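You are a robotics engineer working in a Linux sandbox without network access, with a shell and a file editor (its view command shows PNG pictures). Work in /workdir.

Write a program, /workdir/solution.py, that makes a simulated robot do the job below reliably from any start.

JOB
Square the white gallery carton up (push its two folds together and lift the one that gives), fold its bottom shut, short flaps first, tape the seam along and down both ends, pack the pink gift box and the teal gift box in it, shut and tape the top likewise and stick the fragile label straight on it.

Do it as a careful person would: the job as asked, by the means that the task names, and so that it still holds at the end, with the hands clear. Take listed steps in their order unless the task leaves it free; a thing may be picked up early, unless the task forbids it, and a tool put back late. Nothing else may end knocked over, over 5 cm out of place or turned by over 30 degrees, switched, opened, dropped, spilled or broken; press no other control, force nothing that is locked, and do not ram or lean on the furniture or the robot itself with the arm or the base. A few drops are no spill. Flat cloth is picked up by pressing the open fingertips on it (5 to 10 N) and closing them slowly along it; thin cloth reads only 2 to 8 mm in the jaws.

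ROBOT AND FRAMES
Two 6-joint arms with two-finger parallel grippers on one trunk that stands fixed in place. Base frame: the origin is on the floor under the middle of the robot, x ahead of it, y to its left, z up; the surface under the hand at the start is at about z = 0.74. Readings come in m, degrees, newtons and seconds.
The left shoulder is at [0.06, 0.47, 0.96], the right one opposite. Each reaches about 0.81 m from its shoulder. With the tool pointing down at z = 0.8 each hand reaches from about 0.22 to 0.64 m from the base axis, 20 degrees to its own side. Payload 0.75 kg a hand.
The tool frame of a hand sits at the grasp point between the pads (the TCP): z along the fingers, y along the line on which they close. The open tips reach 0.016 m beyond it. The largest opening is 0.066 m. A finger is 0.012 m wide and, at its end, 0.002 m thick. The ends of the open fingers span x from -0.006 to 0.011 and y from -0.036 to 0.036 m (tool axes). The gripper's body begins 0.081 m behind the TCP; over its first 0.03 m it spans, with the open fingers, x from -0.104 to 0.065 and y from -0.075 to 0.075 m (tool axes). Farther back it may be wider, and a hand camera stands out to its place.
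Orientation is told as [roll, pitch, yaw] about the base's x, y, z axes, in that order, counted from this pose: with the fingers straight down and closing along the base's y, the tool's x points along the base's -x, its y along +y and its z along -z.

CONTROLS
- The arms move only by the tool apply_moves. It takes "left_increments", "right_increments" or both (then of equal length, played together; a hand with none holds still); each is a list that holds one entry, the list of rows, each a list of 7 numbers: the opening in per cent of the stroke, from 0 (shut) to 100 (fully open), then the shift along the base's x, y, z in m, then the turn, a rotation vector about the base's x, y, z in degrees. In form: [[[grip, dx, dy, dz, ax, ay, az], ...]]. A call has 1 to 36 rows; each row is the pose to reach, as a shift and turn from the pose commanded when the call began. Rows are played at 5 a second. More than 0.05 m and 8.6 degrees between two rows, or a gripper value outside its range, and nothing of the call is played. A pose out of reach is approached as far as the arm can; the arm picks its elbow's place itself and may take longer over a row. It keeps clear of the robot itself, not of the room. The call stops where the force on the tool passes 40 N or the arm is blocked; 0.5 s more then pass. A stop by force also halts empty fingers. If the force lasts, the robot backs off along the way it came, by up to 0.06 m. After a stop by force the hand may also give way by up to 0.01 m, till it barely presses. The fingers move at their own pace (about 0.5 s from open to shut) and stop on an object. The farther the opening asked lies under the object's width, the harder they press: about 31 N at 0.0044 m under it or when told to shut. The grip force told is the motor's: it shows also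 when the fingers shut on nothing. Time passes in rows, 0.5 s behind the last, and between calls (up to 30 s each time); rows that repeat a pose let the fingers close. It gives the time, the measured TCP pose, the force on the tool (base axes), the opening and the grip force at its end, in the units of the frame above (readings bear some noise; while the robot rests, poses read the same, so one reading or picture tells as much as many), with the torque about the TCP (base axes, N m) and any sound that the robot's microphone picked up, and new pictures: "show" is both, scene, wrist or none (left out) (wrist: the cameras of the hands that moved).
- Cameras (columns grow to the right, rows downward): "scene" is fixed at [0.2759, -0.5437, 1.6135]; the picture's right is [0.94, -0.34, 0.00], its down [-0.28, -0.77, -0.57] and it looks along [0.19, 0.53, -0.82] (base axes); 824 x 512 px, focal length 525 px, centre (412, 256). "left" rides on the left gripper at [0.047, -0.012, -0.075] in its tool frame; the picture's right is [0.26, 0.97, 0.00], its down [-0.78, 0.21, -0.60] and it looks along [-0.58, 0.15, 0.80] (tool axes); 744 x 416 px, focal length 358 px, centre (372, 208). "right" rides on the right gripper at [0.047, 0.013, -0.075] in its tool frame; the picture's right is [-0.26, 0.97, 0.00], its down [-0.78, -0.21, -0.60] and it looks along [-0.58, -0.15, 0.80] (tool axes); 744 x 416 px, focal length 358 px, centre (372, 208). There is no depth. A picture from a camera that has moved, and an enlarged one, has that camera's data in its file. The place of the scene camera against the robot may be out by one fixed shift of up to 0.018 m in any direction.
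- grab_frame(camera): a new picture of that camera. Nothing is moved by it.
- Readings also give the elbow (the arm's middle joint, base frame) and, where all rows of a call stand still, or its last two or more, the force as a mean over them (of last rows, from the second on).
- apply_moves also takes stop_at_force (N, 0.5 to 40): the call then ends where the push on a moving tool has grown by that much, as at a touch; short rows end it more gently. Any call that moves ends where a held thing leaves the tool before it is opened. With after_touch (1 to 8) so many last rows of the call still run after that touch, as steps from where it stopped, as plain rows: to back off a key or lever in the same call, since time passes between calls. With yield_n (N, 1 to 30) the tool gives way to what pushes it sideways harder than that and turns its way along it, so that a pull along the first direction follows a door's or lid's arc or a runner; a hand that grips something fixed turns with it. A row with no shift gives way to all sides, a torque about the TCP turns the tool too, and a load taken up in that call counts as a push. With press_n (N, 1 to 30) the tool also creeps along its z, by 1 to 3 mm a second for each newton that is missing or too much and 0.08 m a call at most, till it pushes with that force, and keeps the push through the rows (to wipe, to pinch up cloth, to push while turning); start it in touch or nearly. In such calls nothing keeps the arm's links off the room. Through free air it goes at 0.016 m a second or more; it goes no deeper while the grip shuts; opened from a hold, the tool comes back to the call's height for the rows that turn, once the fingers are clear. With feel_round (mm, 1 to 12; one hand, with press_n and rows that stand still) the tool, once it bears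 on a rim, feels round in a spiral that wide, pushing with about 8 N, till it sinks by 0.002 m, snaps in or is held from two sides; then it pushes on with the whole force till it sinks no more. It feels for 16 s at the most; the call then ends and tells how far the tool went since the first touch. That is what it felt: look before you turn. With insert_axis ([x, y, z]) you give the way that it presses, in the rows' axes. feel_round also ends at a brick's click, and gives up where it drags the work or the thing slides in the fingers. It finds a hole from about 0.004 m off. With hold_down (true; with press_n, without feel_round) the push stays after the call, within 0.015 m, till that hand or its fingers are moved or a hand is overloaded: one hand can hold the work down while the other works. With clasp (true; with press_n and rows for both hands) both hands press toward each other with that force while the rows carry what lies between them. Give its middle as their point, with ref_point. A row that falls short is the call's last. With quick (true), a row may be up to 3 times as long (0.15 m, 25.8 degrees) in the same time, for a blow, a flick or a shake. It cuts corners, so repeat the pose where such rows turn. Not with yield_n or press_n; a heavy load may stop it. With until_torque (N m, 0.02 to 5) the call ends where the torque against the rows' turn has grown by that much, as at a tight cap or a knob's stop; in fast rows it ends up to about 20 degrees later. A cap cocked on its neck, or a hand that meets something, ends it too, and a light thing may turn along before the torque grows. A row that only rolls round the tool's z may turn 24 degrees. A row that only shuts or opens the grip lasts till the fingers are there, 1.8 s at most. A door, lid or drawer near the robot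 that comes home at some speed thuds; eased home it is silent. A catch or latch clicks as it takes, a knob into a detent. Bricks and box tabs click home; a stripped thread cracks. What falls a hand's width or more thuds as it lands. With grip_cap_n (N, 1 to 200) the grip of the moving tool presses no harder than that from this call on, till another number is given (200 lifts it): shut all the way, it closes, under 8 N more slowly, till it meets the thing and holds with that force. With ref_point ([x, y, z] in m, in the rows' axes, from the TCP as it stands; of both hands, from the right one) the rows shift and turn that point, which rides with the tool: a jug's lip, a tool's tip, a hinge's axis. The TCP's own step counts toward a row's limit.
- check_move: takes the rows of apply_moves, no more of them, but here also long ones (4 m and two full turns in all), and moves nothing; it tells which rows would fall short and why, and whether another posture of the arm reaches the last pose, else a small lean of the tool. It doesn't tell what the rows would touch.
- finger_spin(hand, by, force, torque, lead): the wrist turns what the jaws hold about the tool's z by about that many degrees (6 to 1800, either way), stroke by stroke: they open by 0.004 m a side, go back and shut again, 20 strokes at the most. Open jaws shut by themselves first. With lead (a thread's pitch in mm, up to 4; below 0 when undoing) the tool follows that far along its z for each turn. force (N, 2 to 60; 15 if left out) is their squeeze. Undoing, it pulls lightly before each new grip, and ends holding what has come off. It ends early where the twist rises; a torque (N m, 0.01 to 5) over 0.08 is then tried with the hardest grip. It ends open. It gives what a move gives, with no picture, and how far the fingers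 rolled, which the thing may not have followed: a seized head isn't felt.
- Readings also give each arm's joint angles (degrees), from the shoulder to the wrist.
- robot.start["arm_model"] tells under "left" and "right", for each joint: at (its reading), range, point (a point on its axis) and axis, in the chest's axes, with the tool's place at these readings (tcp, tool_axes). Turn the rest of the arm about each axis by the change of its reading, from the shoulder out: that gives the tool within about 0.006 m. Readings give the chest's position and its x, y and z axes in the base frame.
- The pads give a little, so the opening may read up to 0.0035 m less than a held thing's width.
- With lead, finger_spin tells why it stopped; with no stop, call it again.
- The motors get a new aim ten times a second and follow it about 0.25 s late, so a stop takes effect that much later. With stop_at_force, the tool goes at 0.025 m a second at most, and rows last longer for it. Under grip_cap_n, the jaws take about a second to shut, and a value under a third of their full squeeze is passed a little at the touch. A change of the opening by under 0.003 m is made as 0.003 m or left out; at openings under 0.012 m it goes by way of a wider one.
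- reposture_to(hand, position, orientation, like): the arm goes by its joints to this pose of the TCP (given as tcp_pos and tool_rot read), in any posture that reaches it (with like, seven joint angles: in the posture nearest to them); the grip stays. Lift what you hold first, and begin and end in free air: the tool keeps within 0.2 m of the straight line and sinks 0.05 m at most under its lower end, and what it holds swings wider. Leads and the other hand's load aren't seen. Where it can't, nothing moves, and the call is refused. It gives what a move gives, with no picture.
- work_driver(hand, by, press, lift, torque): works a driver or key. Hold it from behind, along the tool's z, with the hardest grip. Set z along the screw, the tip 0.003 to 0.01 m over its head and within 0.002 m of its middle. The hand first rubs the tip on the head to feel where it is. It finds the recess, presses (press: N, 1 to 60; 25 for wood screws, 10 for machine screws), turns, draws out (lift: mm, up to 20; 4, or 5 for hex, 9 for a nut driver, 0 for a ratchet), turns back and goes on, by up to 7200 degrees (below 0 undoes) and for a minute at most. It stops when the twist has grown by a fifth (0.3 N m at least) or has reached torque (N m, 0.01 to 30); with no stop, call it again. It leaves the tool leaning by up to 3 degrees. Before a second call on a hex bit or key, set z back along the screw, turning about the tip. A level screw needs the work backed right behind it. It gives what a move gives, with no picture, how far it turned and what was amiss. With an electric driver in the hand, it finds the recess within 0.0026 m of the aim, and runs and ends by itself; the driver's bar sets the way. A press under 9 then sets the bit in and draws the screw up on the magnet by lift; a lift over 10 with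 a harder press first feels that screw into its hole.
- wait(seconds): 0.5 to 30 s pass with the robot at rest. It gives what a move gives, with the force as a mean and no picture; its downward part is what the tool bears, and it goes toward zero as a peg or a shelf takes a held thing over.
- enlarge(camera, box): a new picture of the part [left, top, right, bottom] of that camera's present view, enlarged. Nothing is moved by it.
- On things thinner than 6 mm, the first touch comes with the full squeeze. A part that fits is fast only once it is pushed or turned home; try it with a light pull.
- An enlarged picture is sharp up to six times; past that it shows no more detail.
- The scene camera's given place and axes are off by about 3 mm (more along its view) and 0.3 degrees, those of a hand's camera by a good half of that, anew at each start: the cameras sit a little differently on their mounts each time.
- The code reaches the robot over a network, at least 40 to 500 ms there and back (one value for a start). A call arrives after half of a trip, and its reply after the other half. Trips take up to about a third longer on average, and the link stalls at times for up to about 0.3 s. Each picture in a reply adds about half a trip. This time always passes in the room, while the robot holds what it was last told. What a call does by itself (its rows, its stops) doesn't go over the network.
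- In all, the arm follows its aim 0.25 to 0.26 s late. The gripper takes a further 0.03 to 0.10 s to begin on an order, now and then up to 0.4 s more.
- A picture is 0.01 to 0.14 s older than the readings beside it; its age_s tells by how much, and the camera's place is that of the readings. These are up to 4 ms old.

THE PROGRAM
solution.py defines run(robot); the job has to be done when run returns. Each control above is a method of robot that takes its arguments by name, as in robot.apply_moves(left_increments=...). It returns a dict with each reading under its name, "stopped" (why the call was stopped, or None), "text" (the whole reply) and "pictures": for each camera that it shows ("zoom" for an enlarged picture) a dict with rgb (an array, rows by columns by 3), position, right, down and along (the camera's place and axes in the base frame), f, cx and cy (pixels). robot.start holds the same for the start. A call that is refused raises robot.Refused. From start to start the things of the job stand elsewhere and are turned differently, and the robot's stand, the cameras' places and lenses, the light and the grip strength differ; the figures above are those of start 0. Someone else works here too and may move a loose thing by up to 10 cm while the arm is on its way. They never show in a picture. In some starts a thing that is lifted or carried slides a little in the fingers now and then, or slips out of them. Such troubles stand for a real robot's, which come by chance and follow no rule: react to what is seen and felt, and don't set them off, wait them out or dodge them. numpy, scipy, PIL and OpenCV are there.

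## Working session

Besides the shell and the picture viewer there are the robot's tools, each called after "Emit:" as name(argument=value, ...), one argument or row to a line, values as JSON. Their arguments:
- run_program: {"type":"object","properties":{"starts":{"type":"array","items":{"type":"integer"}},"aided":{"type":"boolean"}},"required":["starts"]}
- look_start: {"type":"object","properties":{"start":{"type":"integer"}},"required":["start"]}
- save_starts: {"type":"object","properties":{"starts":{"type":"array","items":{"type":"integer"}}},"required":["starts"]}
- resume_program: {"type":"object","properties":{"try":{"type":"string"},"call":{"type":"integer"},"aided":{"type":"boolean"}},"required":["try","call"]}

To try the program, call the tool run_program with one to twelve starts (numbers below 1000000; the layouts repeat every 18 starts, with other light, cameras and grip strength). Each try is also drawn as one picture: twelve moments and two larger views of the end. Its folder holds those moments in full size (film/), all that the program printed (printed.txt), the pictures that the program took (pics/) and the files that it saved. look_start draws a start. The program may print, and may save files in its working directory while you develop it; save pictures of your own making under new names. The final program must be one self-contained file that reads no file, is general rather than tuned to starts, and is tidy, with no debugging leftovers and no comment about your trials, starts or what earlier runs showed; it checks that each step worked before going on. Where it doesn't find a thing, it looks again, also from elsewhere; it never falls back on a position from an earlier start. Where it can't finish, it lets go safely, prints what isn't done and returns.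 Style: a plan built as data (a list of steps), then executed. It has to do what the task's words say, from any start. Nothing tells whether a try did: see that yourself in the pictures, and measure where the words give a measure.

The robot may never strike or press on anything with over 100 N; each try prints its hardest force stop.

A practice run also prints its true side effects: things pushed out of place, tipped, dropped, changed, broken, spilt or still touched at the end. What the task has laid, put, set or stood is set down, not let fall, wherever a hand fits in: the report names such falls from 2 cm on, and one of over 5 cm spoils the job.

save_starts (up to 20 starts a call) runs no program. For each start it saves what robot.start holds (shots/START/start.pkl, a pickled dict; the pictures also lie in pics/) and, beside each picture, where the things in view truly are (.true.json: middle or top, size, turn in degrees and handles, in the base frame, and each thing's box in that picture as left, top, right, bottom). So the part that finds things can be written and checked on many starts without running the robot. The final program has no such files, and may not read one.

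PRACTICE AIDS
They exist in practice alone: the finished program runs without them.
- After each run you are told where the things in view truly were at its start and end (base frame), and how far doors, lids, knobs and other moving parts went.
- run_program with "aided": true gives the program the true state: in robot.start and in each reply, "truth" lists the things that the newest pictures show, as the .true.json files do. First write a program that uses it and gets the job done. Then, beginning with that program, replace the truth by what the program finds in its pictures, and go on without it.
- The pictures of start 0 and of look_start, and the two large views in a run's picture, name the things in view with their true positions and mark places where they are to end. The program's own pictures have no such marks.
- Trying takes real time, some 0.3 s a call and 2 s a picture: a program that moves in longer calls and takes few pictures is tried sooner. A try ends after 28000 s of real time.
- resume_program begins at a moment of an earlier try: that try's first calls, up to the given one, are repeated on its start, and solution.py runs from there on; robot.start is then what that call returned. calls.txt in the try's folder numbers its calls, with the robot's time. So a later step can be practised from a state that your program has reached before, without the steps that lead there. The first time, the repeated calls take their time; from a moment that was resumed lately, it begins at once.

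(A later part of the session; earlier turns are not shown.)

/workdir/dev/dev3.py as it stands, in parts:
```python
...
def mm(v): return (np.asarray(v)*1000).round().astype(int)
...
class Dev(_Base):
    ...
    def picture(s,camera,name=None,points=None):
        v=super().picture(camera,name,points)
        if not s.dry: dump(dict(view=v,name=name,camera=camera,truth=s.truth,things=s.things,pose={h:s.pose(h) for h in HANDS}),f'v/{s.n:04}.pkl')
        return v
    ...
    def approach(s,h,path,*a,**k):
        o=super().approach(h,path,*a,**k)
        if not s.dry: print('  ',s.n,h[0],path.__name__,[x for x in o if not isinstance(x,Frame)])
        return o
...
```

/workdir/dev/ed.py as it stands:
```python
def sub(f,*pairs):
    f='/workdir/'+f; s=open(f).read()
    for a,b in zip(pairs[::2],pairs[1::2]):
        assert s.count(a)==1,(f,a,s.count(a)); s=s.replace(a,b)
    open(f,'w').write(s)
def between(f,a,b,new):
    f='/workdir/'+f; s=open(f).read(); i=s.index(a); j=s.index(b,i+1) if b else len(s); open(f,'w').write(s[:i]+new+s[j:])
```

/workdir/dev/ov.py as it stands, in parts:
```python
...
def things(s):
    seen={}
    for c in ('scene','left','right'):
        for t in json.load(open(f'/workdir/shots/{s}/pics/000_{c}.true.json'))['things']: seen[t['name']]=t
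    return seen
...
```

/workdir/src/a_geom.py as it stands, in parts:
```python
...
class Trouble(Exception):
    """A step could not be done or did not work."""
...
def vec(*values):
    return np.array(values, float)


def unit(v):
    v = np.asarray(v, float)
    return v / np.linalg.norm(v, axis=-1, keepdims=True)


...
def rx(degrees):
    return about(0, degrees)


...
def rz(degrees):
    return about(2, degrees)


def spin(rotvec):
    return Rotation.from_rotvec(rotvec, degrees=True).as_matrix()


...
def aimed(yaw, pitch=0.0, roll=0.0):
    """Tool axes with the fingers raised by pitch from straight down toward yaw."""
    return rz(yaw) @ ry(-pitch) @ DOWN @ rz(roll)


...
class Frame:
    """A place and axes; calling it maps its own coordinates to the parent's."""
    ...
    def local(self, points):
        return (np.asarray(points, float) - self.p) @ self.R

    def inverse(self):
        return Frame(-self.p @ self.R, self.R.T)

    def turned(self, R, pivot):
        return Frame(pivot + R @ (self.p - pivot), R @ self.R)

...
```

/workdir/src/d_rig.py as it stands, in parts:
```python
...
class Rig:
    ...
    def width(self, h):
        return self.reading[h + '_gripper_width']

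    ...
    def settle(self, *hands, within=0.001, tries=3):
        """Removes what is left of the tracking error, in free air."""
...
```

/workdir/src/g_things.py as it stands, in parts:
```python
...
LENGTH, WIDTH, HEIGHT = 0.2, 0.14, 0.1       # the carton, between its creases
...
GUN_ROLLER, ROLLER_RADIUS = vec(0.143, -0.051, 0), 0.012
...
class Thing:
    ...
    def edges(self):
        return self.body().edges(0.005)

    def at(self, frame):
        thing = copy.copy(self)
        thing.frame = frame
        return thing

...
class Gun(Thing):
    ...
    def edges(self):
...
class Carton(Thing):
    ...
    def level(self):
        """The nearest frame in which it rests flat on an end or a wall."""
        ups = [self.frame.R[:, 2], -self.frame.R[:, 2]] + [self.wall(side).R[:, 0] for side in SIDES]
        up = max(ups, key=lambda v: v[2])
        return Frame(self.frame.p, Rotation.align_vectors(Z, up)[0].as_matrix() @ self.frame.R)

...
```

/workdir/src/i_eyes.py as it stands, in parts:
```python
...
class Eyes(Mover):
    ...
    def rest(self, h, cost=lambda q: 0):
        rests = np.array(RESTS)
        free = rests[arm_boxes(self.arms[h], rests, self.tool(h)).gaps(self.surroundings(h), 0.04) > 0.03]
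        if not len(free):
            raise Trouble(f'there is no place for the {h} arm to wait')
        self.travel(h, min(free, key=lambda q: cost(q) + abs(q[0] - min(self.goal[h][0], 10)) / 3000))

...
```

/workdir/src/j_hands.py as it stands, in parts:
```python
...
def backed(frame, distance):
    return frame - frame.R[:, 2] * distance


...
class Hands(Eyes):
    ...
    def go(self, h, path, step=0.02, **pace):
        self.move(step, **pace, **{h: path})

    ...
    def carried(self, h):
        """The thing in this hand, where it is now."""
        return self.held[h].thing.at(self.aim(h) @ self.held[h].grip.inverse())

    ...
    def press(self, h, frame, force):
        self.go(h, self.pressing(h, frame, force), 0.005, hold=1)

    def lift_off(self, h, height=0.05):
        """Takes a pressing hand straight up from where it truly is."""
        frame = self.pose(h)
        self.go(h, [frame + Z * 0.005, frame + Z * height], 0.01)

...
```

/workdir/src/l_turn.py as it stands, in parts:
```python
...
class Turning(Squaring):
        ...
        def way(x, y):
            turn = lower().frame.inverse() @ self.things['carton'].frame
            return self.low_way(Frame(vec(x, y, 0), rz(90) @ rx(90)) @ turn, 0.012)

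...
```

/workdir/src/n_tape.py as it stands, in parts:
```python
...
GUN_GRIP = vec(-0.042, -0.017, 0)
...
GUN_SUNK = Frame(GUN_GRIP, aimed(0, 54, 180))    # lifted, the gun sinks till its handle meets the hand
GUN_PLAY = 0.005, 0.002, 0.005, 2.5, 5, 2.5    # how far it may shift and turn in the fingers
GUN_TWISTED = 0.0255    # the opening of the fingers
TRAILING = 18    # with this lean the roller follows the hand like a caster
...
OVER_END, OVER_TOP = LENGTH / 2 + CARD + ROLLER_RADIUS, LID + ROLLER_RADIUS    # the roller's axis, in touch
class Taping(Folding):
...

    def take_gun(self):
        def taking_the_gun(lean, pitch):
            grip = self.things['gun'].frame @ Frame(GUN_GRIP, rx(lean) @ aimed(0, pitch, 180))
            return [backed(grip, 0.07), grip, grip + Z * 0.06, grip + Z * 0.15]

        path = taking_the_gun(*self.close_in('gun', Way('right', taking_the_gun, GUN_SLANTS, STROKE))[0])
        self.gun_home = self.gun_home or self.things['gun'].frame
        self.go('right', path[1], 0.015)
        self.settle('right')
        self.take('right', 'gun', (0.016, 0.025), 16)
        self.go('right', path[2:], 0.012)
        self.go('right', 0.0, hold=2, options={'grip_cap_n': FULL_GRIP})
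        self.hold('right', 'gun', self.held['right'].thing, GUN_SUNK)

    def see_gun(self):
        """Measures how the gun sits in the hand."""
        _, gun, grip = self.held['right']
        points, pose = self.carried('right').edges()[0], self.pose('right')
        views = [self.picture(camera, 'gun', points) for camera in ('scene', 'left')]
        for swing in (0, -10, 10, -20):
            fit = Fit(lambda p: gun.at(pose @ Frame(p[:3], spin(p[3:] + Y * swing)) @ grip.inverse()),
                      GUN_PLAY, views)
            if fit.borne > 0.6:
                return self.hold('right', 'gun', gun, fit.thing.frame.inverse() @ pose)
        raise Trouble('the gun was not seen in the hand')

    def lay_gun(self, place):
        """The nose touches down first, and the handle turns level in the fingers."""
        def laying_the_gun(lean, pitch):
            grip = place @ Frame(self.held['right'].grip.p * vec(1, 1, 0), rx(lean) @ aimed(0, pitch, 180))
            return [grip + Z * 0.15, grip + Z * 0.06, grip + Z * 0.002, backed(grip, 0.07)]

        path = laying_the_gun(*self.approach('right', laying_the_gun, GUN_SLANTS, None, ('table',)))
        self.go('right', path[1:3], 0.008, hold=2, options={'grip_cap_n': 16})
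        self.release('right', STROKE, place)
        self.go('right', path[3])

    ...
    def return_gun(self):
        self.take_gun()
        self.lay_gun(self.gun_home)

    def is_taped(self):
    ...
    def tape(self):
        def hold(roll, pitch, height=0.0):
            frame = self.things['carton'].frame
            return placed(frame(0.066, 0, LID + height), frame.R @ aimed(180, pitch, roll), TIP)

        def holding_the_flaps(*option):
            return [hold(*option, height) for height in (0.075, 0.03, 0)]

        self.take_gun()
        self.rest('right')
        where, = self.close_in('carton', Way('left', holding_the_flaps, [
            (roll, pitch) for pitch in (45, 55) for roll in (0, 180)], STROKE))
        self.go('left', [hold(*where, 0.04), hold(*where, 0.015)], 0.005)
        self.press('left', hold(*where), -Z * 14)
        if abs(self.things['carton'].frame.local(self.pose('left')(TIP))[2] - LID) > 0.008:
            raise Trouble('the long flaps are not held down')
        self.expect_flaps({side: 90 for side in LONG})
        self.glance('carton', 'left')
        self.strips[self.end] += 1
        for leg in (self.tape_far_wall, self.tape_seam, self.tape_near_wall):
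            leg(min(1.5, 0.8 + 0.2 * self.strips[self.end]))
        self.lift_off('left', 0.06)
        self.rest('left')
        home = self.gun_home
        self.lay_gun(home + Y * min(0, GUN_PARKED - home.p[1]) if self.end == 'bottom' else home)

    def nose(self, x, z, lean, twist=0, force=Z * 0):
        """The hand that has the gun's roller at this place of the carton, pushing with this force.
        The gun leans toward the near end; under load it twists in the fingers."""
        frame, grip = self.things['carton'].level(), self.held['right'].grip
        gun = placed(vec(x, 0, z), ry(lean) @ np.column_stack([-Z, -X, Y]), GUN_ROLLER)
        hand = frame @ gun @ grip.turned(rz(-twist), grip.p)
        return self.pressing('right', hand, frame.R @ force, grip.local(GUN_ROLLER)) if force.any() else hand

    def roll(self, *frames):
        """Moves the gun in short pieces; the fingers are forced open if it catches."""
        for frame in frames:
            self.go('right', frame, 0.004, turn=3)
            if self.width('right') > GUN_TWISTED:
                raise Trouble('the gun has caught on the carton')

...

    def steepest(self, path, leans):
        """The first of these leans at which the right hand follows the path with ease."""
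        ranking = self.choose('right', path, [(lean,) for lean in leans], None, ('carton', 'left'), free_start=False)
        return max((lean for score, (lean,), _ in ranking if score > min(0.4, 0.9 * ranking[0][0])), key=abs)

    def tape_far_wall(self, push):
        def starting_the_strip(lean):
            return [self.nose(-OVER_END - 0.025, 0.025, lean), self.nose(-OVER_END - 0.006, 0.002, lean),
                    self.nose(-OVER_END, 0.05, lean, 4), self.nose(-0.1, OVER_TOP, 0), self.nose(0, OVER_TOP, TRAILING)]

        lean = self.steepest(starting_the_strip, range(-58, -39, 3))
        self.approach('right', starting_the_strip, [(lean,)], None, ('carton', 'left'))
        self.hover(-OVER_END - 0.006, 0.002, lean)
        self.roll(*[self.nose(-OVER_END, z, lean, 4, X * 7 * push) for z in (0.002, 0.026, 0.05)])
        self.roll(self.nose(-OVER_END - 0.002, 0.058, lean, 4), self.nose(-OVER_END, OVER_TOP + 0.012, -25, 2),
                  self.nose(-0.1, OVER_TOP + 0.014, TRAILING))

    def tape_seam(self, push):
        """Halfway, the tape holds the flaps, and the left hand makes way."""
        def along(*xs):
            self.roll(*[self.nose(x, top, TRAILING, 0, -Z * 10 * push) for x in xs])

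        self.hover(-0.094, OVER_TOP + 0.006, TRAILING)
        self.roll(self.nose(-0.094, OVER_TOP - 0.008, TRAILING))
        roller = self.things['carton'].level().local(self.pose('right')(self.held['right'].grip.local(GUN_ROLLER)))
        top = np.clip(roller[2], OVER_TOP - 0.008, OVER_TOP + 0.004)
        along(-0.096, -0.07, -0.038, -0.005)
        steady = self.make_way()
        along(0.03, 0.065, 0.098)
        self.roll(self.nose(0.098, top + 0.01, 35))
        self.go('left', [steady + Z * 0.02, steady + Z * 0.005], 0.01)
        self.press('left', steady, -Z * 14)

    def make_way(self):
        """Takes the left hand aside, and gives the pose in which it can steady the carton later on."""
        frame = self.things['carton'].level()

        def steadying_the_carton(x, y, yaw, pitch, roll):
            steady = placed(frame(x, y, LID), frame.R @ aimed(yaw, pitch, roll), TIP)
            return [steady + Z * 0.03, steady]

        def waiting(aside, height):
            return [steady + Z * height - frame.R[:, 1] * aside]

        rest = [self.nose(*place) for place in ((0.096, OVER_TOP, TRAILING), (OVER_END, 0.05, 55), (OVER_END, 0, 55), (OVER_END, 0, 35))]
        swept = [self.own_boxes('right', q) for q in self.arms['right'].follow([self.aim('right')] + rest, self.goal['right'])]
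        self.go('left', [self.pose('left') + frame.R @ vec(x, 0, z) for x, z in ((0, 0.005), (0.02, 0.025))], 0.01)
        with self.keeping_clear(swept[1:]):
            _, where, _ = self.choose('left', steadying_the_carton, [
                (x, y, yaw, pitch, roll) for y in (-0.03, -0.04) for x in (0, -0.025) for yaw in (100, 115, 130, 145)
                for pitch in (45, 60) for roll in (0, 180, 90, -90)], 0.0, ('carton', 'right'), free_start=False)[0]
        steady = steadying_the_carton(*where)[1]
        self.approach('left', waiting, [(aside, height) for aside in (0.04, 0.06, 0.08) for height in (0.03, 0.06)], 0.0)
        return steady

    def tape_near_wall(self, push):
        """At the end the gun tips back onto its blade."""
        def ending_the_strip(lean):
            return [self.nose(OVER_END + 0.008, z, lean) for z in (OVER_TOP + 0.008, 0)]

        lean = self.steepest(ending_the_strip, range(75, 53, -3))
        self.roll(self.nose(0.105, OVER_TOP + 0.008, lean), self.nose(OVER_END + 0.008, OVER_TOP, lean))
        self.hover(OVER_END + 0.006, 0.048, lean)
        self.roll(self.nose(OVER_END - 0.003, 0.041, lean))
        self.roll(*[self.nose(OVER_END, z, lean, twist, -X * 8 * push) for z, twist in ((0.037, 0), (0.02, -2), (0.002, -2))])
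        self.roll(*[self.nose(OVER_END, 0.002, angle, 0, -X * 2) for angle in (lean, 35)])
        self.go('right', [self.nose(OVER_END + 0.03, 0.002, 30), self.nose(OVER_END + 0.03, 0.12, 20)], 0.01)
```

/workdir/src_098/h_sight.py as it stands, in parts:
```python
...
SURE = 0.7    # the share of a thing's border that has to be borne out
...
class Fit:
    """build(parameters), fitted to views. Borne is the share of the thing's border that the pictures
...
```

```bash
cd /workdir; head -c 600 runs/103_start3/printed.txt; echo; ls runs/103_start3 runs/104_start4; sed -n 1,149p dev/dev3.py | grep -n "def \|^class \|GUN" | head -60; cat dev/log
```

```text
runs/103_start3:
calls.txt
film
film.png
log.txt
pics
printed.txt
solution.py
st
v

runs/104_start4:
calls.txt
film
film.png
log.txt
pics
printed.txt
solution.py
st
v
2:def print(*a):
5:class _P(pickle.Pickler):
6:    def reducer_override(s,o):
11:def _get(s): d={k:v for k,v in s.__dict__.items() if k!='tints'}; d['rgb']=cv2.imencode('.jpg',s.rgb,[cv2.IMWRITE_JPEG_QUALITY,97,cv2.IMWRITE_JPEG_SAMPLING_FACTOR,cv2.IMWRITE_JPEG_SAMPLING_FACTOR_444])[1]; return d
12:def _set(s,d): s.__dict__.update(d); s.rgb=cv2.imdecode(d['rgb'],1)
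14:def dump(o,path):
17:def mm(v): return (np.asarray(v)*1000).round().astype(int)
19:def true_carton(T,like=None):
39:def tell(C): return f"{mm(C.frame.p)} psi{heading(C.frame.R[:,0]):.0f} up{C.frame.R[2,2]:.2f} sk{C.skew:.0f} {[round(C.flaps[s,1]) for s in SIDES]} {[round(C.flaps[s,-1]) for s in SIDES]}".replace(', ',',')
40:def differ(C,T): return f"d{mm(C.frame.p-T.frame.p)} r{rotvec(C.frame.R@T.frame.R.T).round().astype(int)} sk{C.skew-T.skew:.0f} {[round(C.flaps[s,1]-T.flaps[s,1]) for s in SIDES]} {[round(C.flaps[s,-1]-T.flaps[s,-1]) for s in SIDES]}".replace(', ',',')
42:def compare(name,thing,T):
49:class Dev(_Base):
50:    def __init__(s,robot):
59:    def note(s,r):
61:    def save(s):
65:    def key(s): return np.r_[s.reading['time']/100,s.reading['left_tcp_pos'],s.reading['right_tcp_pos']]
66:    def call(s,name,**k):
72:    def picture(s,camera,name=None,points=None):
76:    def match(s,thing,views):
80:    def adopt(s,name,views):
86:    def least_fold(s,sides,*hands):
88:    def see_gun(s):
90:        print(f'  gun {s.n}',mm(G.p),rotvec(G.R@GUN_SUNK.R.T).round(1),t and mm(f.p-t['centre']))
91:    def repose(s,h,q):
95:    def roll(s,*frames):
98:            if globals().get('GUN') and not s.dry: s.picture('scene','trace',s.things['carton'].edges()[0]+Z*0.05); gun_state(s,s.things['carton'].level())
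99:    def tape_near_wall(s,p): s.save(); print(f"== near wall @{s.n} t{s.reading['time']:.1f}"); super().tape_near_wall(p)
100:    def find_things(s):
102:    def search(s,name,thing):
104:    def approach(s,h,path,*a,**k):
108:    def recover(s,trouble=None):
114:    def st(s,*hs):
117:def why(g,h,frames,opening,ignore=(),skip=2):
131:def run(robot):
138:def trace(g,stop=99,cams=('scene',),hs=HANDS):
141:    def move(*a,**k):
#!/usr/bin/env python3
"log [run] [tail lines] [width]; '@n' is turned into the number to resume at"
import sys,glob,re,os
r=sys.argv[1] if len(sys.argv)>1 and sys.argv[1]!='-' else sorted(os.listdir('/workdir/runs'))[-1].split('_')[0]
n=int(sys.argv[2]) if len(sys.argv)>2 else 200; w=int(sys.argv[3]) if len(sys.argv)>3 else 220
for d in sorted(glob.glob(f'/workdir/runs/{r}'+('' if '_' in r else '*'))):
    print('####',d.split('/')[-1])
    calls=[(int(l.split()[0]),float(l.split()[1])) for l in open(d+'/calls.txt') if l.split()[0].isdigit()] if os.path.exists(d+'/calls.txt') else []
    f=d+'/log.txt' if os.path.exists(d+'/log.txt') else d+'/printed.txt'
    for l in open(f).read().split('\n')[-n-1:-1]:
        m=re.search(r'@(\d+) t([\d.]+)',l)
        if m and calls: l=l.replace(m.group(0),f'@{min(calls,key=lambda c:abs(c[1]-float(m.group(2))))[0]} t{m.group(2)}')
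        if l.startswith('  TEXT'): l=re.sub(r'approached as far as the arm can|hand out of reach, ','',l)
        print(l[:w if 'TROUBLE' not in l else 900])
```

```bash
cd /workdir; grep "roller\|  gun " runs/103_start3/log.txt | cut -c1-150 | head -40; echo; grep "roller\|  gun " runs/104_start4/log.txt | cut -c1-150 | head -18; sed -n 49,113p dev/dev3.py;  sed -n 131,149p dev/dev3.py
```

```text
  gun 241 [-49 -17  -1] [-0.6 -0.  -0.1] [-3 -5 -3]
 243  carton [ 4 -5  0] roller [-120    3  -12] read [-120    6  -14] turn [ 0.1 -0.6  0.5] eff [-1.8 -2.8  0.4] w 0.0217
 248  carton [ 4 -5  0] roller [-112    0    7] read [-109    4   13] turn [ 0.1 -0.5  2.9] eff [ 5.6 -1.7  2. ] w 0.0217
 250  carton [ 4 -5  0] roller [-111   -1   24] read [-109    4   29] turn [ 0.1 -0.3  2.7] eff [ 5.6 -0.7  3.4] w 0.022
 252  carton [ 4 -5  0] roller [-95  -2  64] read [-102    3   66] turn [ 0.3 -1.4  2.2] eff [ 3.4 -1.1  0.2] w 0.022
 254  carton [ 4 -5  0] roller [-117   -1   65] read [-115    3   69] turn [ 0.1 -0.4  2.3] eff [ 0.1 -2.   1. ] w 0.0217
 256  carton [ 4 -5  0] roller [-113    0   74] read [-111    4   75] turn [ 0.  -0.2  2.2] eff [-0.7 -2.   0.9] w 0.0217
 259  carton [ 4 -5  0] roller [-97   1  76] read [-97   2  73] turn [ 0.1 -0.4  1.2] eff [-0.5  0.3  2.9] w 0.0217
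  gun 261 [-50 -17  -3] [-0.3 -0.8  0.8] [-1 -5 -4]
 263  carton [ 4 -5  0] roller [-93  -1  73] read [-92   2  68] turn [ 0.1 -0.3  1.6] eff [-0.5  0.   2.3] w 0.0217
 266  carton [ 4 -5  0] roller [-96  -1  63] read [-93   2  58] turn [ 0.2 -0.9  2.2] eff [-0.5 -2.  -1.8] w 0.0217
 268  carton [ 4 -5  0] roller [-95   0  63] read [-92   2  58] turn [ 0.2 -0.8  2. ] eff [-0.2  0.1 -8.2] w 0.0217
 270  carton [ 4 -5  0] roller [-78   4  63] read [-75   6  58] turn [ 0.1 -0.5  2.3] eff [  0.5  -2.6 -10.2] w 0.0217
 272  carton [ 4 -5  0] roller [-48   3  63] read [-46   4  58] turn [ 0.2 -1.   1.8] eff [ 2.1  0.3 -8.2] w 0.0217
 274  carton [ 4 -5  0] roller [-14   3  63] read [-12   4  58] turn [ 0.1 -0.8  1.8] eff [  1.2  -2.2 -11.1] w 0.0217
 279  carton [ 4 -5  0] roller [21  4 63] read [25  3 58] turn [ 0.2 -1.2  2.5] eff [  0.8  -1.5 -10.5] w 0.0217
 281  carton [ 4 -5  0] roller [56  2 63] read [60  1 58] turn [ 0.2 -1.2  2. ] eff [ 1.1  0.4 -9.9] w 0.0217
 283  carton [ 4 -5  0] roller [89  2 63] read [92  1 58] turn [ 0.2 -1.1  1.9] eff [ 1.4 -0.  -9.9] w 0.0217
 285  carton [ 4 -5  0] roller [101   3  72] read [103   2  67] turn [ 0.2 -1.1  1.8] eff [-0.4 -0.5  3. ] w 0.0217
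 289  carton [ 4 -5  0] roller [112   2  75] read [108   1  71] turn [ 0.1 -0.7  1.1] eff [-0.4 -0.7  2.8] w 0.0217
 291  carton [ 4 -5  0] roller [129   3  69] read [127   1  63] turn [ 0.1 -0.7  1.5] eff [-0.6 -0.2  3. ] w 0.0217
  gun 293 [-48 -17  -4] [-0.8 -0.2  1.3] [ 1 -3 -3]
 295  carton [ 4 -5  0] roller [125   2  45] read [125   3  39] turn [ 0.1 -0.4  1.4] eff [ 0.3 -1.9  3.4] w 0.0217
 298  carton [ 4 -5  0] roller [118   0  40] read [117   1  35] turn [ 0.1 -0.4  1.1] eff [-1.6 -1.1  1. ] w 0.0217
 300  carton [ 3 -5  0] roller [118  -2  41] read [113   0  42] turn [ 0.  -0.1 -0.9] eff [-6.9  0.7  0.7] w 0.0217
 302  carton [-1 -4  0] roller [114   2  31] read [109   2  33] turn [ 0.  -0.2 -1.3] eff [-6.3 -1.2 -0. ] w 0.022
 304  carton [-1 -4  0] roller [113   1  11] read [109   3  13] turn [ 0.  -0.1 -1.2] eff [-6.  -1.8  0.4] w 0.022
 306  carton [-1 -4  0] roller [117   2   0] read [112   4   2] turn [ 0.  -0.1 -1.2] eff [-0.3 -1.8  1. ] w 0.022
 308  carton [-1 -4  0] roller [119   2  -2] read [113   4  -2] turn [ 0.1 -0.6 -1.4] eff [-1.7 -0.4  0.7] w 0.022

  gun 261 [-49 -16  -1] [0.8 0.8 1.3] [-5  3 -2]
 263  carton [-2 -2  0] roller [-125    3  -11] read [-120    4  -10] turn [-0.   0.2  1.1] eff [-0.7 -1.1  1.2] w 0.0218
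 268  carton [-2 -2  0] roller [-116    1   11] read [-109    2   17] turn [-0.   0.2  3. ] eff [ 6.1 -0.7  0.9] w 0.0218
 270  carton [-2 -2  0] roller [-116    3   24] read [-108    3   34] turn [-0.   0.2  4.4] eff [ 5.8 -0.7  1.7] w 0.0221
 272  carton [-2 -3  0] roller [-109   -1   59] read [-106    1   64] turn [ 0.  -0.1  3.1] eff [ 5.5 -0.1 -0.3] w 0.0221
 274  carton [-2 -3  0] roller [-120    2   63] read [-113    2   70] turn [-0.   0.1  3.1] eff [ 0.3 -1.  -0.1] w 0.0218
 276  carton [-2 -3  0] roller [-118    4   75] read [-108    3   78] turn [ 0.  -0.1  3.2] eff [-0.4 -1.6 -1.3] w 0.0218
 279  carton [-2 -3  0] roller [-97   2  77] read [-92   3  74] turn [-0.1  0.6  2.2] eff [-1.6  0.1  5.3] w 0.0218
  gun 281 [-47 -16  -6] [ 0.2 -0.6  2.3] [-3 -1 -2]
 283  carton [-2 -3  0] roller [-99   1  72] read [-86   2  70] turn [ 0.2 -1.   3.6] eff [-1.8 -1.2  3.2] w 0.0218
 287  carton [-2 -3  0] roller [-111   -1   60] read [-97   1  58] turn [ 0.1 -0.5  3.9] eff [ 0.1 -1.2 -1.5] w 0.0218
 289  carton [-2 -3  0] roller [-117   13   41] read [-102   14   39] turn [ 0.2 -0.8  4.3] eff [ 2.  -1.  -0.1] w 0.0218
 291  carton [-2 -3  0] roller [-120   15   46] read [-90  15  40] turn [ 0.2 -1.3  9.2] eff [ 5.6 -1.   0.9] w 0.0228
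 293  carton [-2 -3  0] roller [-105   10   59] read [-69  10  49] turn [ 0.3 -1.8 11.2] eff [ 7.7  0.1 -5. ] w 0.0248
 295  carton [-2 -3  0] roller [-52   7  63] read [-14   4  54] turn [ 0.4 -2.3 11.6] eff [ 2.3 -0.7 -9. ] w 0.0248
 300  carton [-2 -3  0] roller [-17   7  63] read [21  3 54] turn [ 0.5 -2.5 11.8] eff [ 2.5  0.8 -7.5] w 0.0248
 302  carton [-2 -3  0] roller [20  3 63] read [58  3 55] turn [ 0.3 -1.7 11.8] eff [ 1.8  0.4 -8.9] w 0.0248
 304  carton [-2 -3  0] roller [51  6 63] read [90  2 55] turn [ 0.5 -2.5 11.6] eff [ 2.1 -0.6 -9.9] w 0.0248
class Dev(_Base):
    def __init__(s,robot):
        super().__init__(robot); s.n=0; s.truth={}; s.t0=time.time(); s.dry=type(robot).__name__=='R'
        if not s.dry and robot.start['time']>1:
            best=(9e9,)
            for f in sorted(glob.glob('/workdir/runs/*/st/index.txt'))[::-1]:
                for l in open(f):
                    x=np.array(l.split(),float); best=min(best,(round(np.abs(x[1:]-s.key()).sum(),4),-int(f.split('/')[3][:3]),f[:-9]+f'{int(x[0])}.pkl'))
            print('resumed',best); d=pickle.load(open(best[2],'rb')); [d.pop(k,0) for k in('dry','t0')]; s.__dict__.update(d); s.adrift=d.get('adrift',set())
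        s.note(robot.start)
    def note(s,r):
        for t in r.get('truth') or []: s.truth[t['name'].replace('white gallery ','')]={**t,'n':s.n}
    def save(s):
        if s.dry: return
        d={k:v for k,v in s.__dict__.items() if k not in('robot','views','move')}; d['reading']={k:v for k,v in s.reading.items() if k!='pictures'}; dump(d,f'st/{s.n}.pkl')
        open('st/index.txt','a').write(' '.join(map(str,[s.n,*s.key()]))+'\n')
    def key(s): return np.r_[s.reading['time']/100,s.reading['left_tcp_pos'],s.reading['right_tcp_pos']]
    def call(s,name,**k):
        r=super().call(name,**k); s.n+=1; s.note(r)
        extra=[l for l in r.get('text','').split('\n') if l and not l.startswith(('time','left_','right_','chest','left joints','right joints','stopped in','stops so far'))]
        if extra and name not in('grab_frame','enlarge'): print('  TEXT',s.n,str(extra)[:150])
        if r.get('stopped'): print('  STOP',s.n,r['stopped'][:110])
        return r
    def picture(s,camera,name=None,points=None):
        v=super().picture(camera,name,points)
        if not s.dry: dump(dict(view=v,name=name,camera=camera,truth=s.truth,things=s.things,pose={h:s.pose(h) for h in HANDS}),f'v/{s.n:04}.pkl')
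        return v
    def match(s,thing,views):
        f=super().match(thing,views); s.lastfit=f'{len(views)}v b{f.borne:.2f} s{f.slack[:3].max():.2f}'
        if not f.sure(): print('   unsure',s.n,s.lastfit)
        return f
    def adopt(s,name,views):
        if name=='carton' and globals().get('CHEAT'):
            t=s.match(s.things[name],views).thing; T=true_carton(s.truth,t); T=T.at(T.frame+s.gauge)
            bad=not t.frame.near(T.frame,0.004,2.5) or abs(t.skew-T.skew)>3 or max(abs(t.flaps[x,1]-T.flaps[x,1]) for x in SIDES)>6
            print(f'  see {s.n}',s.lastfit,'CHEAT' if bad else '','T'+tell(T),'|',differ(t,T)); s.things[name]=T if bad else t; return True
        r=super().adopt(name,views); print(f'  see {s.n} {name[:6]}',s.lastfit,compare(name,s.things[name],s.truth)); return r
    def least_fold(s,sides,*hands):
        r=super().least_fold(sides,*hands); print(f'  fold {s.n}',compare('carton',s.things['carton'],s.truth)); return r
    def see_gun(s):
        super().see_gun(); G=s.held['right'].grip; f=s.pose('right')@G.inverse(); t=s.truth.get('red tape gun')
        print(f'  gun {s.n}',mm(G.p),rotvec(G.R@GUN_SUNK.R.T).round(1),t and mm(f.p-t['centre']))
    def repose(s,h,q):
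        r=super().repose(h,q)
        if not r: print('  repose refused',s.n,h,q.round())
        return r
    def roll(s,*frames):
        for f in frames:
            super().roll(f)
            if globals().get('GUN') and not s.dry: s.picture('scene','trace',s.things['carton'].edges()[0]+Z*0.05); gun_state(s,s.things['carton'].level())
    def tape_near_wall(s,p): s.save(); print(f"== near wall @{s.n} t{s.reading['time']:.1f}"); super().tape_near_wall(p)
    def find_things(s):
        c=s.things['carton']; s.gauge=(c.frame.p-true_carton(s.truth).frame.p)*vec(1,1,0) if s.truth else 0*Z; print('gauge',mm(s.gauge)); super().find_things()
    def search(s,name,thing):
        super().search(name,thing); print(f'  search {s.n} {name[:6]}',compare(name,s.things[name],s.truth))
    def approach(s,h,path,*a,**k):
        o=super().approach(h,path,*a,**k)
        if not s.dry: print('  ',s.n,h[0],path.__name__,[x for x in o if not isinstance(x,Frame)])
        return o
    def recover(s,trouble=None):
        import traceback
        if trouble: print('   at',s.n,[f'{f.name}:{f.lineno}' for f in traceback.extract_tb(trouble.__traceback__)][2:])
        s.troubles=getattr(s,'troubles',0)+1
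        if s.troubles>globals().get('PATIENCE',0): raise KeyboardInterrupt
        super().recover(trouble)
def run(robot):
    g=Dev(robot)
    try: experiment(g)
    except KeyboardInterrupt: print('halted')
    except Exception as e:
        import traceback; print('TROUBLE',repr(e),[f'{f.name}:{f.lineno}' for f in traceback.extract_tb(e.__traceback__)][1:])
    g.save(); print('end call',g.n,'real',round(time.time()-g.t0),'cpu',round(time.process_time()))
def trace(g,stop=99,cams=('scene',),hs=HANDS):
    "after each move: a picture, the true carton and the hands"
    mv=g.move; n=[0]
    def move(*a,**k):
        mv(*a,**k); n[0]+=1
        import inspect; f=[x for x in inspect.stack()[1:] if x.function not in('go','press','move','lift_off')][0]
        for c in cams: g.picture(c,'trace',(g.things.get('carton') or g.carried('right')).edges()[0] if c=='scene' else None)
        try: t=tell(true_carton(g.truth,g.things.get('carton')))
        except Exception: t=''
        print(f' trace {g.n} {f.function}:{f.lineno}',t); g.st(*[h for h in hs if h in k])
        if n[0]>=stop: del g.move; raise KeyboardInterrupt
    g.move=move
```

```bash
cd /workdir; cat > /tmp/e1.py <<'EOF'
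exec(open('/workdir/dev/ed.py').read())
f='src/n_tape.py'
sub(f,'GUN_PLAY = 0.005, 0.002, 0.005, 2.5, 5, 2.5','GUN_PLAY = 0.005, 0.004, 0.005, 1, 5, 3','GUN_TWISTED = 0.0255','GUN_TWISTED = 0.0243')
between(f,'    def see_gun(self):','    def lay_gun(','''    def see_gun(self):
        """Measures how the gun sits in the hand, and tells whether it was seen there."""
        _, gun, grip = self.held['right']
        points, pose = self.carried('right').edges()[0], self.pose('right')
        views = [self.picture(camera, 'gun', points) for camera in ('scene', 'left')]
        fits = []
        for swing in (0, -10, 10, -20):
            fits.append(Fit(lambda p: gun.at(pose @ Frame(p[:3], spin(p[3:] + Y * swing)) @ grip.inverse()), GUN_PLAY, views))
            if fits[-1].borne > SURE:
                break
        fit = max(fits, key=lambda fit: fit.borne)
        if fit.borne > 0.45:
            self.hold('right', 'gun', gun, fit.thing.frame.inverse() @ pose)
        return fit.borne > 0.45

''')
sub(f,'''        self.take_gun()
        self.rest('right')
        where,''','''        self.take_gun()
        self.rest('right')
        where,''',
'''    def take_gun(self):
        def taking_the_gun(lean, pitch):
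            grip = self.things['gun'].frame @ Frame(GUN_GRIP, rx(lean) @ aimed(0, pitch, 180))
            return [backed(grip, 0.07), grip, grip + Z * 0.06, grip + Z * 0.15]

''','''    def take_gun(self):
        def taking_the_gun(lean, pitch):
            grip = self.things['gun'].frame @ Frame(GUN_GRIP, rx(lean) @ aimed(0, pitch, 180))
            return [backed(grip, 0.07), grip, grip + Z * 0.06, grip + Z * 0.15]

        if 'gun' not in self.things:
            return
''',
'''        for leg in (self.tape_far_wall, self.tape_seam, self.tape_near_wall):
            leg(min(1.5, 0.8 + 0.2 * self.strips[self.end]))
        self.lift_off('left', 0.06)
''','''        for leg in (self.tape_far_wall, self.tape_seam, self.tape_near_wall):
            try:
                leg(min(1.4, 0.8 + 0.2 * self.strips[self.end]))
            except Slipped:
                raise
            except Trouble:
                self.come_off(0.02, 0.13)
                raise
        self.lift_off('left', 0.06)
''')
between(f,'    def roll(self, *frames):','    def steepest(','''    def roller(self, twist=0):
        """Where the roller is, in the carton's frame."""
        grip = self.held['right'].grip
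        return self.things['carton'].level().local(self.pose('right')(grip.turned(rz(-twist), grip.p).local(GUN_ROLLER)))

    def roll(self, *frames):
        """Moves the gun in short pieces; the fingers are forced open if it catches."""
        for frame in frames:
            self.go('right', frame, 0.004, turn=3)
            if self.width('right') > GUN_TWISTED:
                raise Trouble('the gun has caught on the carton')

    def roll_to(self, x, z, lean, twist, force):
        """Rolls to a place under load, and makes up what the arm misses it by along the face."""
        aim = place = vec(x, 0, z)
        for _ in range(3):
            self.roll(self.nose(aim[0], aim[2], lean, twist, force))
            miss = (place - self.roller(twist)) * np.abs(np.cross(unit(force), Y))
            if np.abs(miss).max() < 0.004:
                return
            aim = aim + np.clip(0.8 * miss, -0.01, 0.01)

    def hover(self, *place):
        """Brings the roller exactly to a place in the air."""
        self.see_gun()
        self.roll(self.nose(*place))
        self.settle('right')

    def come_off(self, outward, height):
        """Takes the roller from where it truly is out from a wall, and up to this height."""
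        (x, _, z), pose, frame = self.roller(), self.pose('right'), self.things['carton'].level()
        outward *= np.sign(x) * (abs(x) > LENGTH / 2 and z < OVER_TOP)
        self.go('right', [pose + frame.R @ vec(outward, 0, up) for up in (0.004, max(0.01, height - z))], 0.006)

''')
between(f,'    def tape_far_wall(self, push):','    def make_way(','''    def tape_far_wall(self, push):
        def starting_the_strip(lean):
            return [self.nose(-OVER_END - 0.025, 0.025, lean), self.nose(-OVER_END - 0.006, -0.002, lean),
                    self.nose(-OVER_END, 0.05, lean, 3), self.nose(-0.1, OVER_TOP, 0), self.nose(0, OVER_TOP, TRAILING)]

        lean = self.steepest(starting_the_strip, range(-58, -39, 3))
        self.approach('right', starting_the_strip, [(lean,)], None, ('carton', 'left'))
        if not self.see_gun():
            raise Trouble('the gun was not seen in the hand')
        self.hover(-OVER_END - 0.006, 0, lean)
        for z in (0.002, 0.023, 0.04):
            self.roll_to(-OVER_END, z, lean, 2.5, X * 7 * push)
        self.come_off(0.004, OVER_TOP + 0.008)
        self.roll(self.nose(-OVER_END, OVER_TOP + 0.014, -25), self.nose(-0.095, OVER_TOP + 0.016, TRAILING))

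    def tape_seam(self, push):
        """Halfway, the tape holds the flaps, and the left hand makes way."""
        def along(*xs):
            self.roll(*[self.nose(x, top, TRAILING, 0, force) for x in xs])

        self.hover(-0.086, OVER_TOP + 0.006, TRAILING)
        self.roll(self.nose(-0.086, OVER_TOP - 0.008, TRAILING))
        top, force = np.clip(self.roller()[2], OVER_TOP - 0.008, OVER_TOP + 0.004), -Z * 10 * push
        self.roll_to(-0.092, top, TRAILING, 0.5, force)
        if self.roller()[2] < top - 0.008:
            raise Trouble('the gun has run off the carton')
        along(-0.07, -0.038, -0.005)
        steady = self.make_way()
        along(0.03, 0.065)
        self.roll_to(0.095, top, TRAILING, 0.5, force)
        self.roll(self.nose(0.098, top + 0.01, 35))
        self.go('left', [steady + Z * 0.02, steady + Z * 0.005], 0.01)
        self.press('left', steady, -Z * 14)

''')
sub(f,"[(aside, height) for aside in (0.04, 0.06, 0.08) for height in (0.03, 0.06)]","list(itertools.product((0.04, 0.06, 0.08, 0.11, 0.14), (0.03, 0.06, 0.1)))",
"""        self.roll(*[self.nose(OVER_END, z, lean, twist, -X * 8 * push) for z, twist in ((0.037, 0), (0.02, -2), (0.002, -2))])
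""","""        for z, twist in ((0.04, -1.5), (0.023, -2), (0.004, -2)):
            self.roll_to(OVER_END, z, lean, twist, -X * 8 * push)
""")
sub('dev/dev3.py',"        super().see_gun(); G=","        r=super().see_gun(); G=","t and mm(f.p-t['centre']))\n","t and mm(f.p-t['centre']),'' if r else 'UNSEEN'); return r\n")
EOF
python3 /tmp/e1.py; cat src/k_square.py src/l_turn.py
```

```text
# -------------------------------------------------------- squaring the carton

FLAT = -76    # under this skew, the carton counts as flat


class Squaring(Hands):
    """Opens the flat carton and sets it square."""

    def is_square(self):
        return abs(self.see('carton').skew) < 11

    def square_up(self):
        carton, place = self.things['carton'], self.handy_place()
        if carton.skew >= FLAT:
            with contextlib.suppress(NoPosture):
                return self.push_wall()
        elif carton.base().near(place, 0.014, 5):
            return self.lift_fold()
        try:
            self.slide(place, {'left': 0.03, 'right': 0.24})
        except NoPosture:
            self.slide(Frame(place.p, carton.base().R), {HANDS[int(carton.frame.p[1] < 0)]: 0.17})

    def handy_place(self):
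        """A place for the carton's base, near its own, with the open end toward the left arm and room to unfold."""
        carton = self.things['carton']
        ys = np.clip(max(carton.base().p[1], -0.1) + vec(0, -0.02, 0.02, -0.035, 0.04, -0.05, 0.07, -0.07), -0.17, -0.02)
        places = [Frame(vec(0.46, y, carton.base().p[2]), rz(np.interp(y, (-0.17, -0.02), (-23, -10)))) for y in ys]
        return max(places, key=lambda place: min(0.004, *(
            self.room('carton', [place @ shape.base().inverse() @ shape.frame], shape)
            for shape in (carton.sheared(-88), carton.sheared(45)))))

    def slide(self, place, spots):
        """Presses the lying carton flat and drags it; each hand's fingertip is so far from the left fold."""
        def on(base, angle, h, yaw, pitch, height=0.0):
            point = vec(-0.03 * (len(spots) - 1), LENGTH / 2 - max(0, spots[h] - WIDTH), CARD + height)
            return touching(base(point - rx(-angle) @ Y * min(spots[h], WIDTH)), base.R @ aimed(yaw, pitch))

        def sliding_the_carton(*option):
            base, angle = self.things['carton'].base(), self.things['carton'].skew + 90
            return [on(base, angle, *option, 0.04), on(base, angle, *option, 0.004), on(base, 0, *option), on(place, 0, *option)]

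        options = self.close_in('carton', *[Way(h, sliding_the_carton, [
            (h, -yaw * self.arms[h].side, pitch) for pitch in (25, 40, 55) for yaw in (45, 20, 70)], 0.0) for h in spots])
        carton = self.things['carton']
        base, angles = carton.base(), np.linspace(carton.skew + 90, 0, 5)
        self.move(0.008, **{o[0]: [on(base, angle, *o, 0.004) for angle in angles] for o in options})
        self.move(0.004, hold=1, **{o[0]: self.pressing(o[0], on(base, 0, *o), -Z * 8) for o in options})
        drags = {}
        for o in options:
            height = np.clip(self.pose(o[0]).p[2] - on(base, 0, *o).p[2], -0.005, 0.003)
            frames = [on(base.toward(place, t), 0, *o, height) for t in np.linspace(0, 1, 6)]
            way = frames[-1].p - frames[0].p
            force = 3 * way / (np.linalg.norm(way) + 0.01) - Z * 9
            drags[o[0]] = [self.pressing(o[0], frame, force) for frame in frames]
        self.move(0.005, 2, 1, **drags)
        self.move(0.008, **{o[0]: [self.pose(o[0]) + Z * 0.005] + [on(place, angle, *o, 0.02) for angle in angles[::-1]]
                            for o in options})
        self.things['carton'] = carton.at(place @ base.inverse() @ carton.frame)

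    def scoop(self, x, angle, radius=0.127, out=0.004):
        """The right hand, with its lower finger under the wall that rises at this angle to the free fold."""
        base = self.things['carton'].base()
        point = vec(x, -LENGTH / 2, 0) + rx(-angle) @ vec(0, -radius, -out)
        return placed(base(point), base.R @ rx(45) @ DOWN, fingertip(-1))

    def lift_fold(self):
        """The left hand holds the lower layer down by the ledge that its longer flap leaves;
        the right one gets a finger under the fold that gives and swings it up toward the other."""
        def pin(roll, y, x, z):
            base = self.things['carton'].base()
            return touching(base(x - CREASE[0] - FLAP, y, z - CARD), base.R @ aimed(0, 42, roll))

        def under(radius, z):
            return self.scoop(-0.1, 0, radius, CARD - z)

        def pinning_the_ledge(*where):
            return [pin(*where, -0.016, 0.04), pin(*where, 0, 0.005)]

        def lifting_the_fold():
            return [under(0.155, 0.04), under(0.131, 0.001), self.scoop(-0.1, 35), self.scoop(-0.1, 70)]

        _, where = self.close_in('carton', Way('right', lifting_the_fold, [()], STROKE), Way(
            'left', pinning_the_ledge, [(roll, y) for y in (-0.02, -0.005, 0.01) for roll in (90, -90)], 0.0))
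        self.move(0.01, left=pin(*where, -0.015, 0.008), right=under(0.148, 0.008))
        self.settle('left', 'right')
        self.move(0.005, hold=1, left=self.pressing('left', pin(*where, -0.015, 0), -Z * 4),
                  right=self.pressing('right', under(0.148, -0.001), -Z * 6, fingertip(-1)))
        left, right = self.tip_height('left'), self.pose('right')(fingertip(-1))[2] - TABLE_TOP
        self.move(0.004, left=pin(*where, -0.012, left + 0.006), right=under(0.146, right + 0.001))
        self.settle('left')
        self.go('left', pin(*where, 0.001, left + 0.006), 0.003, hold=1)
        self.press('left', self.pose('left') - Z * (self.tip_height('left') - left - 0.003), -Z * 4)
        print('ledge', mm([left, right]), round((self.tip_height('left') - left) * 1000, 1))
        if not 0.0015 < self.tip_height('left') - left < 0.0052:
            raise Trouble('the finger has missed the lower flap')
        self.go('right', under(0.13, right + 0.001), 0.003)
        self.go('right', [self.scoop(-0.1, angle) for angle in range(10, 71, 10)], 0.01, hold=3)
        self.go('right', [self.scoop(-0.1, angle) for angle in range(60, 14, -5)] + [self.scoop(-0.1, 15, 0.17)], 0.01)
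        self.things['carton'] = self.things['carton'].sheared(-63)
        self.lift_off('left', 0.015)
        self.go('left', pin(*where, -0.016, 0.04))

    def push_wall(self):
        """With the lower flap held down, pushes the short wall far past upright, since it springs back."""
        def pin(lean, pitch, roll, y, x=0.0, z=0.0):
            base = self.things['carton'].base()
            return touching(base(x - 0.111, y, z), base.R @ rx(-lean) @ aimed(0, pitch, roll))

        def holding_the_flap(*option):
            return [pin(*option, -0.022, 0.05), pin(*option, -0.014, 0.012), pin(*option)]

        def pushing_the_wall():
            start = self.things['carton'].skew + 90
            return ([self.scoop(-0.02, start, 0.15, 0.02), self.scoop(-0.02, start, 0.127, 0.015)]
                    + [self.scoop(-0.02, angle) for angle in np.linspace(start, 145, 20)])

        options = [(lean, pitch, roll, y) for y in (-0.02, 0, 0.02) for lean in (0, 12) for pitch in (48, 52)
                   for roll in (0, 90, -90)]
        where, _ = self.close_in('carton', Way('left', holding_the_flap, options, 0.0),
                                 Way('right', pushing_the_wall, [()], STROKE))
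        self.go('left', [pin(*where, -0.014, 0.012), pin(*where, 0, 0.008)], 0.008)
        self.press('left', pin(*where), -Z * 8)
        self.go('right', pushing_the_wall()[1:], 0.015)
        self.call('wait', seconds=4)
        self.go('right', [self.scoop(-0.02, angle) for angle in range(140, 74, -5)] + [self.scoop(-0.02, 75, 0.15, 0.04)], 0.012)
        self.things['carton'] = self.things['carton'].sheared(-5)
        self.lift_off('left', 0.012)
        self.go('left', pin(*where, -0.022, 0.05))


# --------------------------------------------------------- turning the carton

FOLDING_PLACE = Frame(vec(0.42, -0.15, 0), rz(133))    # where both hands reach all flaps and the whole seam
FILLING_PLACE = Frame(vec(0.44, -0.27, 0), rz(115))    # where the right hand reaches into it
LID = 0.053    # the outside of the shut flaps, above the carton's middle


class Turning(Squaring):
    """Stands the carton on either end at a place of work."""

    def __init__(self, robot):
        super().__init__(robot)
        self.end = 'bottom'    # the end toward which the carton's z points

    def stands(self, end, place):
        if end != self.end:
            self.end, self.things['carton'] = end, self.things['carton'].from_other_end()
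        carton = self.things['carton'] = self.see('carton').facing(place.R[:, 0])
        return carton.frame.near(place + Z * carton.frame.p[2], 0.012, 6)

    def stand(self, end, place):
        if self.things['carton'].frame.R[2, 2] < -0.7:
            self.tip_over()
        else:
            self.carry(place)

    def low_way(self, goal, clearance):
        """Frames that take the carton to the goal, just clear of the table."""
        carton = self.things['carton']
        return [carton.at(carton.frame.toward(goal, t)).on_table().frame + Z * clearance for t in np.linspace(0, 1, 9)]

    def carry(self, place):
        """Takes the carton by a flap and the wall under it, and stands it at the place."""
        clearance = 0.002 if self.things['carton'].frame.R[2, 2] > 0.7 else 0.025

        def carrying_the_carton(side, roll, lean, turn, slant=0):
            carton = self.things['carton']
            grip = carton.wall(side) @ Frame(Z * 0.056, rx(lean) @ tool_axes(-Z, X * roll))
            held = carton.frame.inverse() @ grip
            way = [frame @ held for frame in self.low_way(place @ Frame(Z * 0, rz(turn)), clearance)]
            down = way[-1] - Z * (clearance - 0.001)
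            return [backed(grip, 0.1), grip] + way + [down, backed(down, 0.1)]

        def options():
            carton = self.things['carton']
            sides = [side for side in LONG + SHORT if carton.wall(side).R[2, 0] > -0.5 and carton.flaps[side, 1] < 12]
            turns = [turn for turn in (0, 180) if self.room('carton', self.low_way(
                place @ Frame(Z * 0, rz(turn)), clearance)[2:]) > 0.005]
            return [(side, roll, lean, turn) for side in sides for lean in (0, 15, -15) for roll in (1, -1) for turn in turns]

        path = carrying_the_carton(*self.close_in('carton', Way('right', carrying_the_carton, options, 0.03))[0])
        self.go('right', path[1], 0.015)
        self.take('right', 'carton', (0.0005, 0.008))
        self.go('right', path[2:-2], 0.015, turn=4)
        self.go('right', path[-2], 0.006)
        self.release('right', 0.03)
        self.go('right', path[-1])

    def tip_over(self):
        """Lays the carton that stands on its open flaps on a long wall, those flaps toward the robot.
        The right hand pushes a short flap aside to take the near long flap by its end."""
        opening, inward = 0.028, 0.034

        def lower():
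            return self.things['carton'].from_other_end().facing(FOLDING_PLACE.R[:, 0])

        def steady(yaw, pitch, roll, height=0.0):
            frame = lower().frame
            return placed(frame(0, 0, LID + height), frame.R @ aimed(yaw, pitch, roll), TIP)

        def steadying_the_carton(*option):
            return [steady(*option, 0.04), steady(*option)]

        def at_flap(depth):
            carton = lower()
            y = carton.frame.local(carton.flap(90, -1)(0, 0, 0.04))[1]
            return placed(carton.frame(-0.1035 + depth, y, -0.096), carton.frame.R @ aimed(0, 55), LEAD)

        def way(x, y):
            turn = lower().frame.inverse() @ self.things['carton'].frame
            return self.low_way(Frame(vec(x, y, 0), rz(90) @ rx(90)) @ turn, 0.012)

        def tipping_the_carton(x, y):
            held = self.things['carton'].frame.inverse() @ at_flap(inward)
            frames = [frame @ held for frame in way(x, y)]
            down = frames[-1] - Z * 0.012
            return [at_flap(-0.025), at_flap(0), at_flap(inward)] + frames + [down, down - Y * 0.06]

        def options():
            return [(x, y) for y in (-0.1, -0.13, -0.16) for x in (0.46, 0.48) if self.room('carton', way(x, y)) > 0.008]

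        place, where = self.close_in('carton', Way('right', tipping_the_carton, options, opening), Way(
            'left', steadying_the_carton,
            [(yaw, pitch, roll) for pitch in (60, 45) for yaw in (180, 160) for roll in (0, 180)], 0.05))
        path = tipping_the_carton(*place)
        self.go('left', steady(*where, 0.004), 0.01)
        self.press('left', steady(*where), -Z * 15)
        self.go('right', path[2], 0.004, hold=1)
        self.settle('right')
        self.take('right', 'carton', (0.0005, 0.008))
        self.lift_off('left', 0.06)
        self.things['carton'] = self.carried('right')
        self.rest('left')
        self.go('right', path[3], 0.008)
        self.go('right', path[4:-2], 0.015, turn=4)
        self.go('right', path[-2], 0.008)
        self.release('right', opening)
        self.go('right', path[-1], 0.01)
        carton = self.things['carton']
        self.things['carton'] = carton.bent({(max(SHORT, key=lambda side: -carton.wall(side).p[1]), 1): 18})
```

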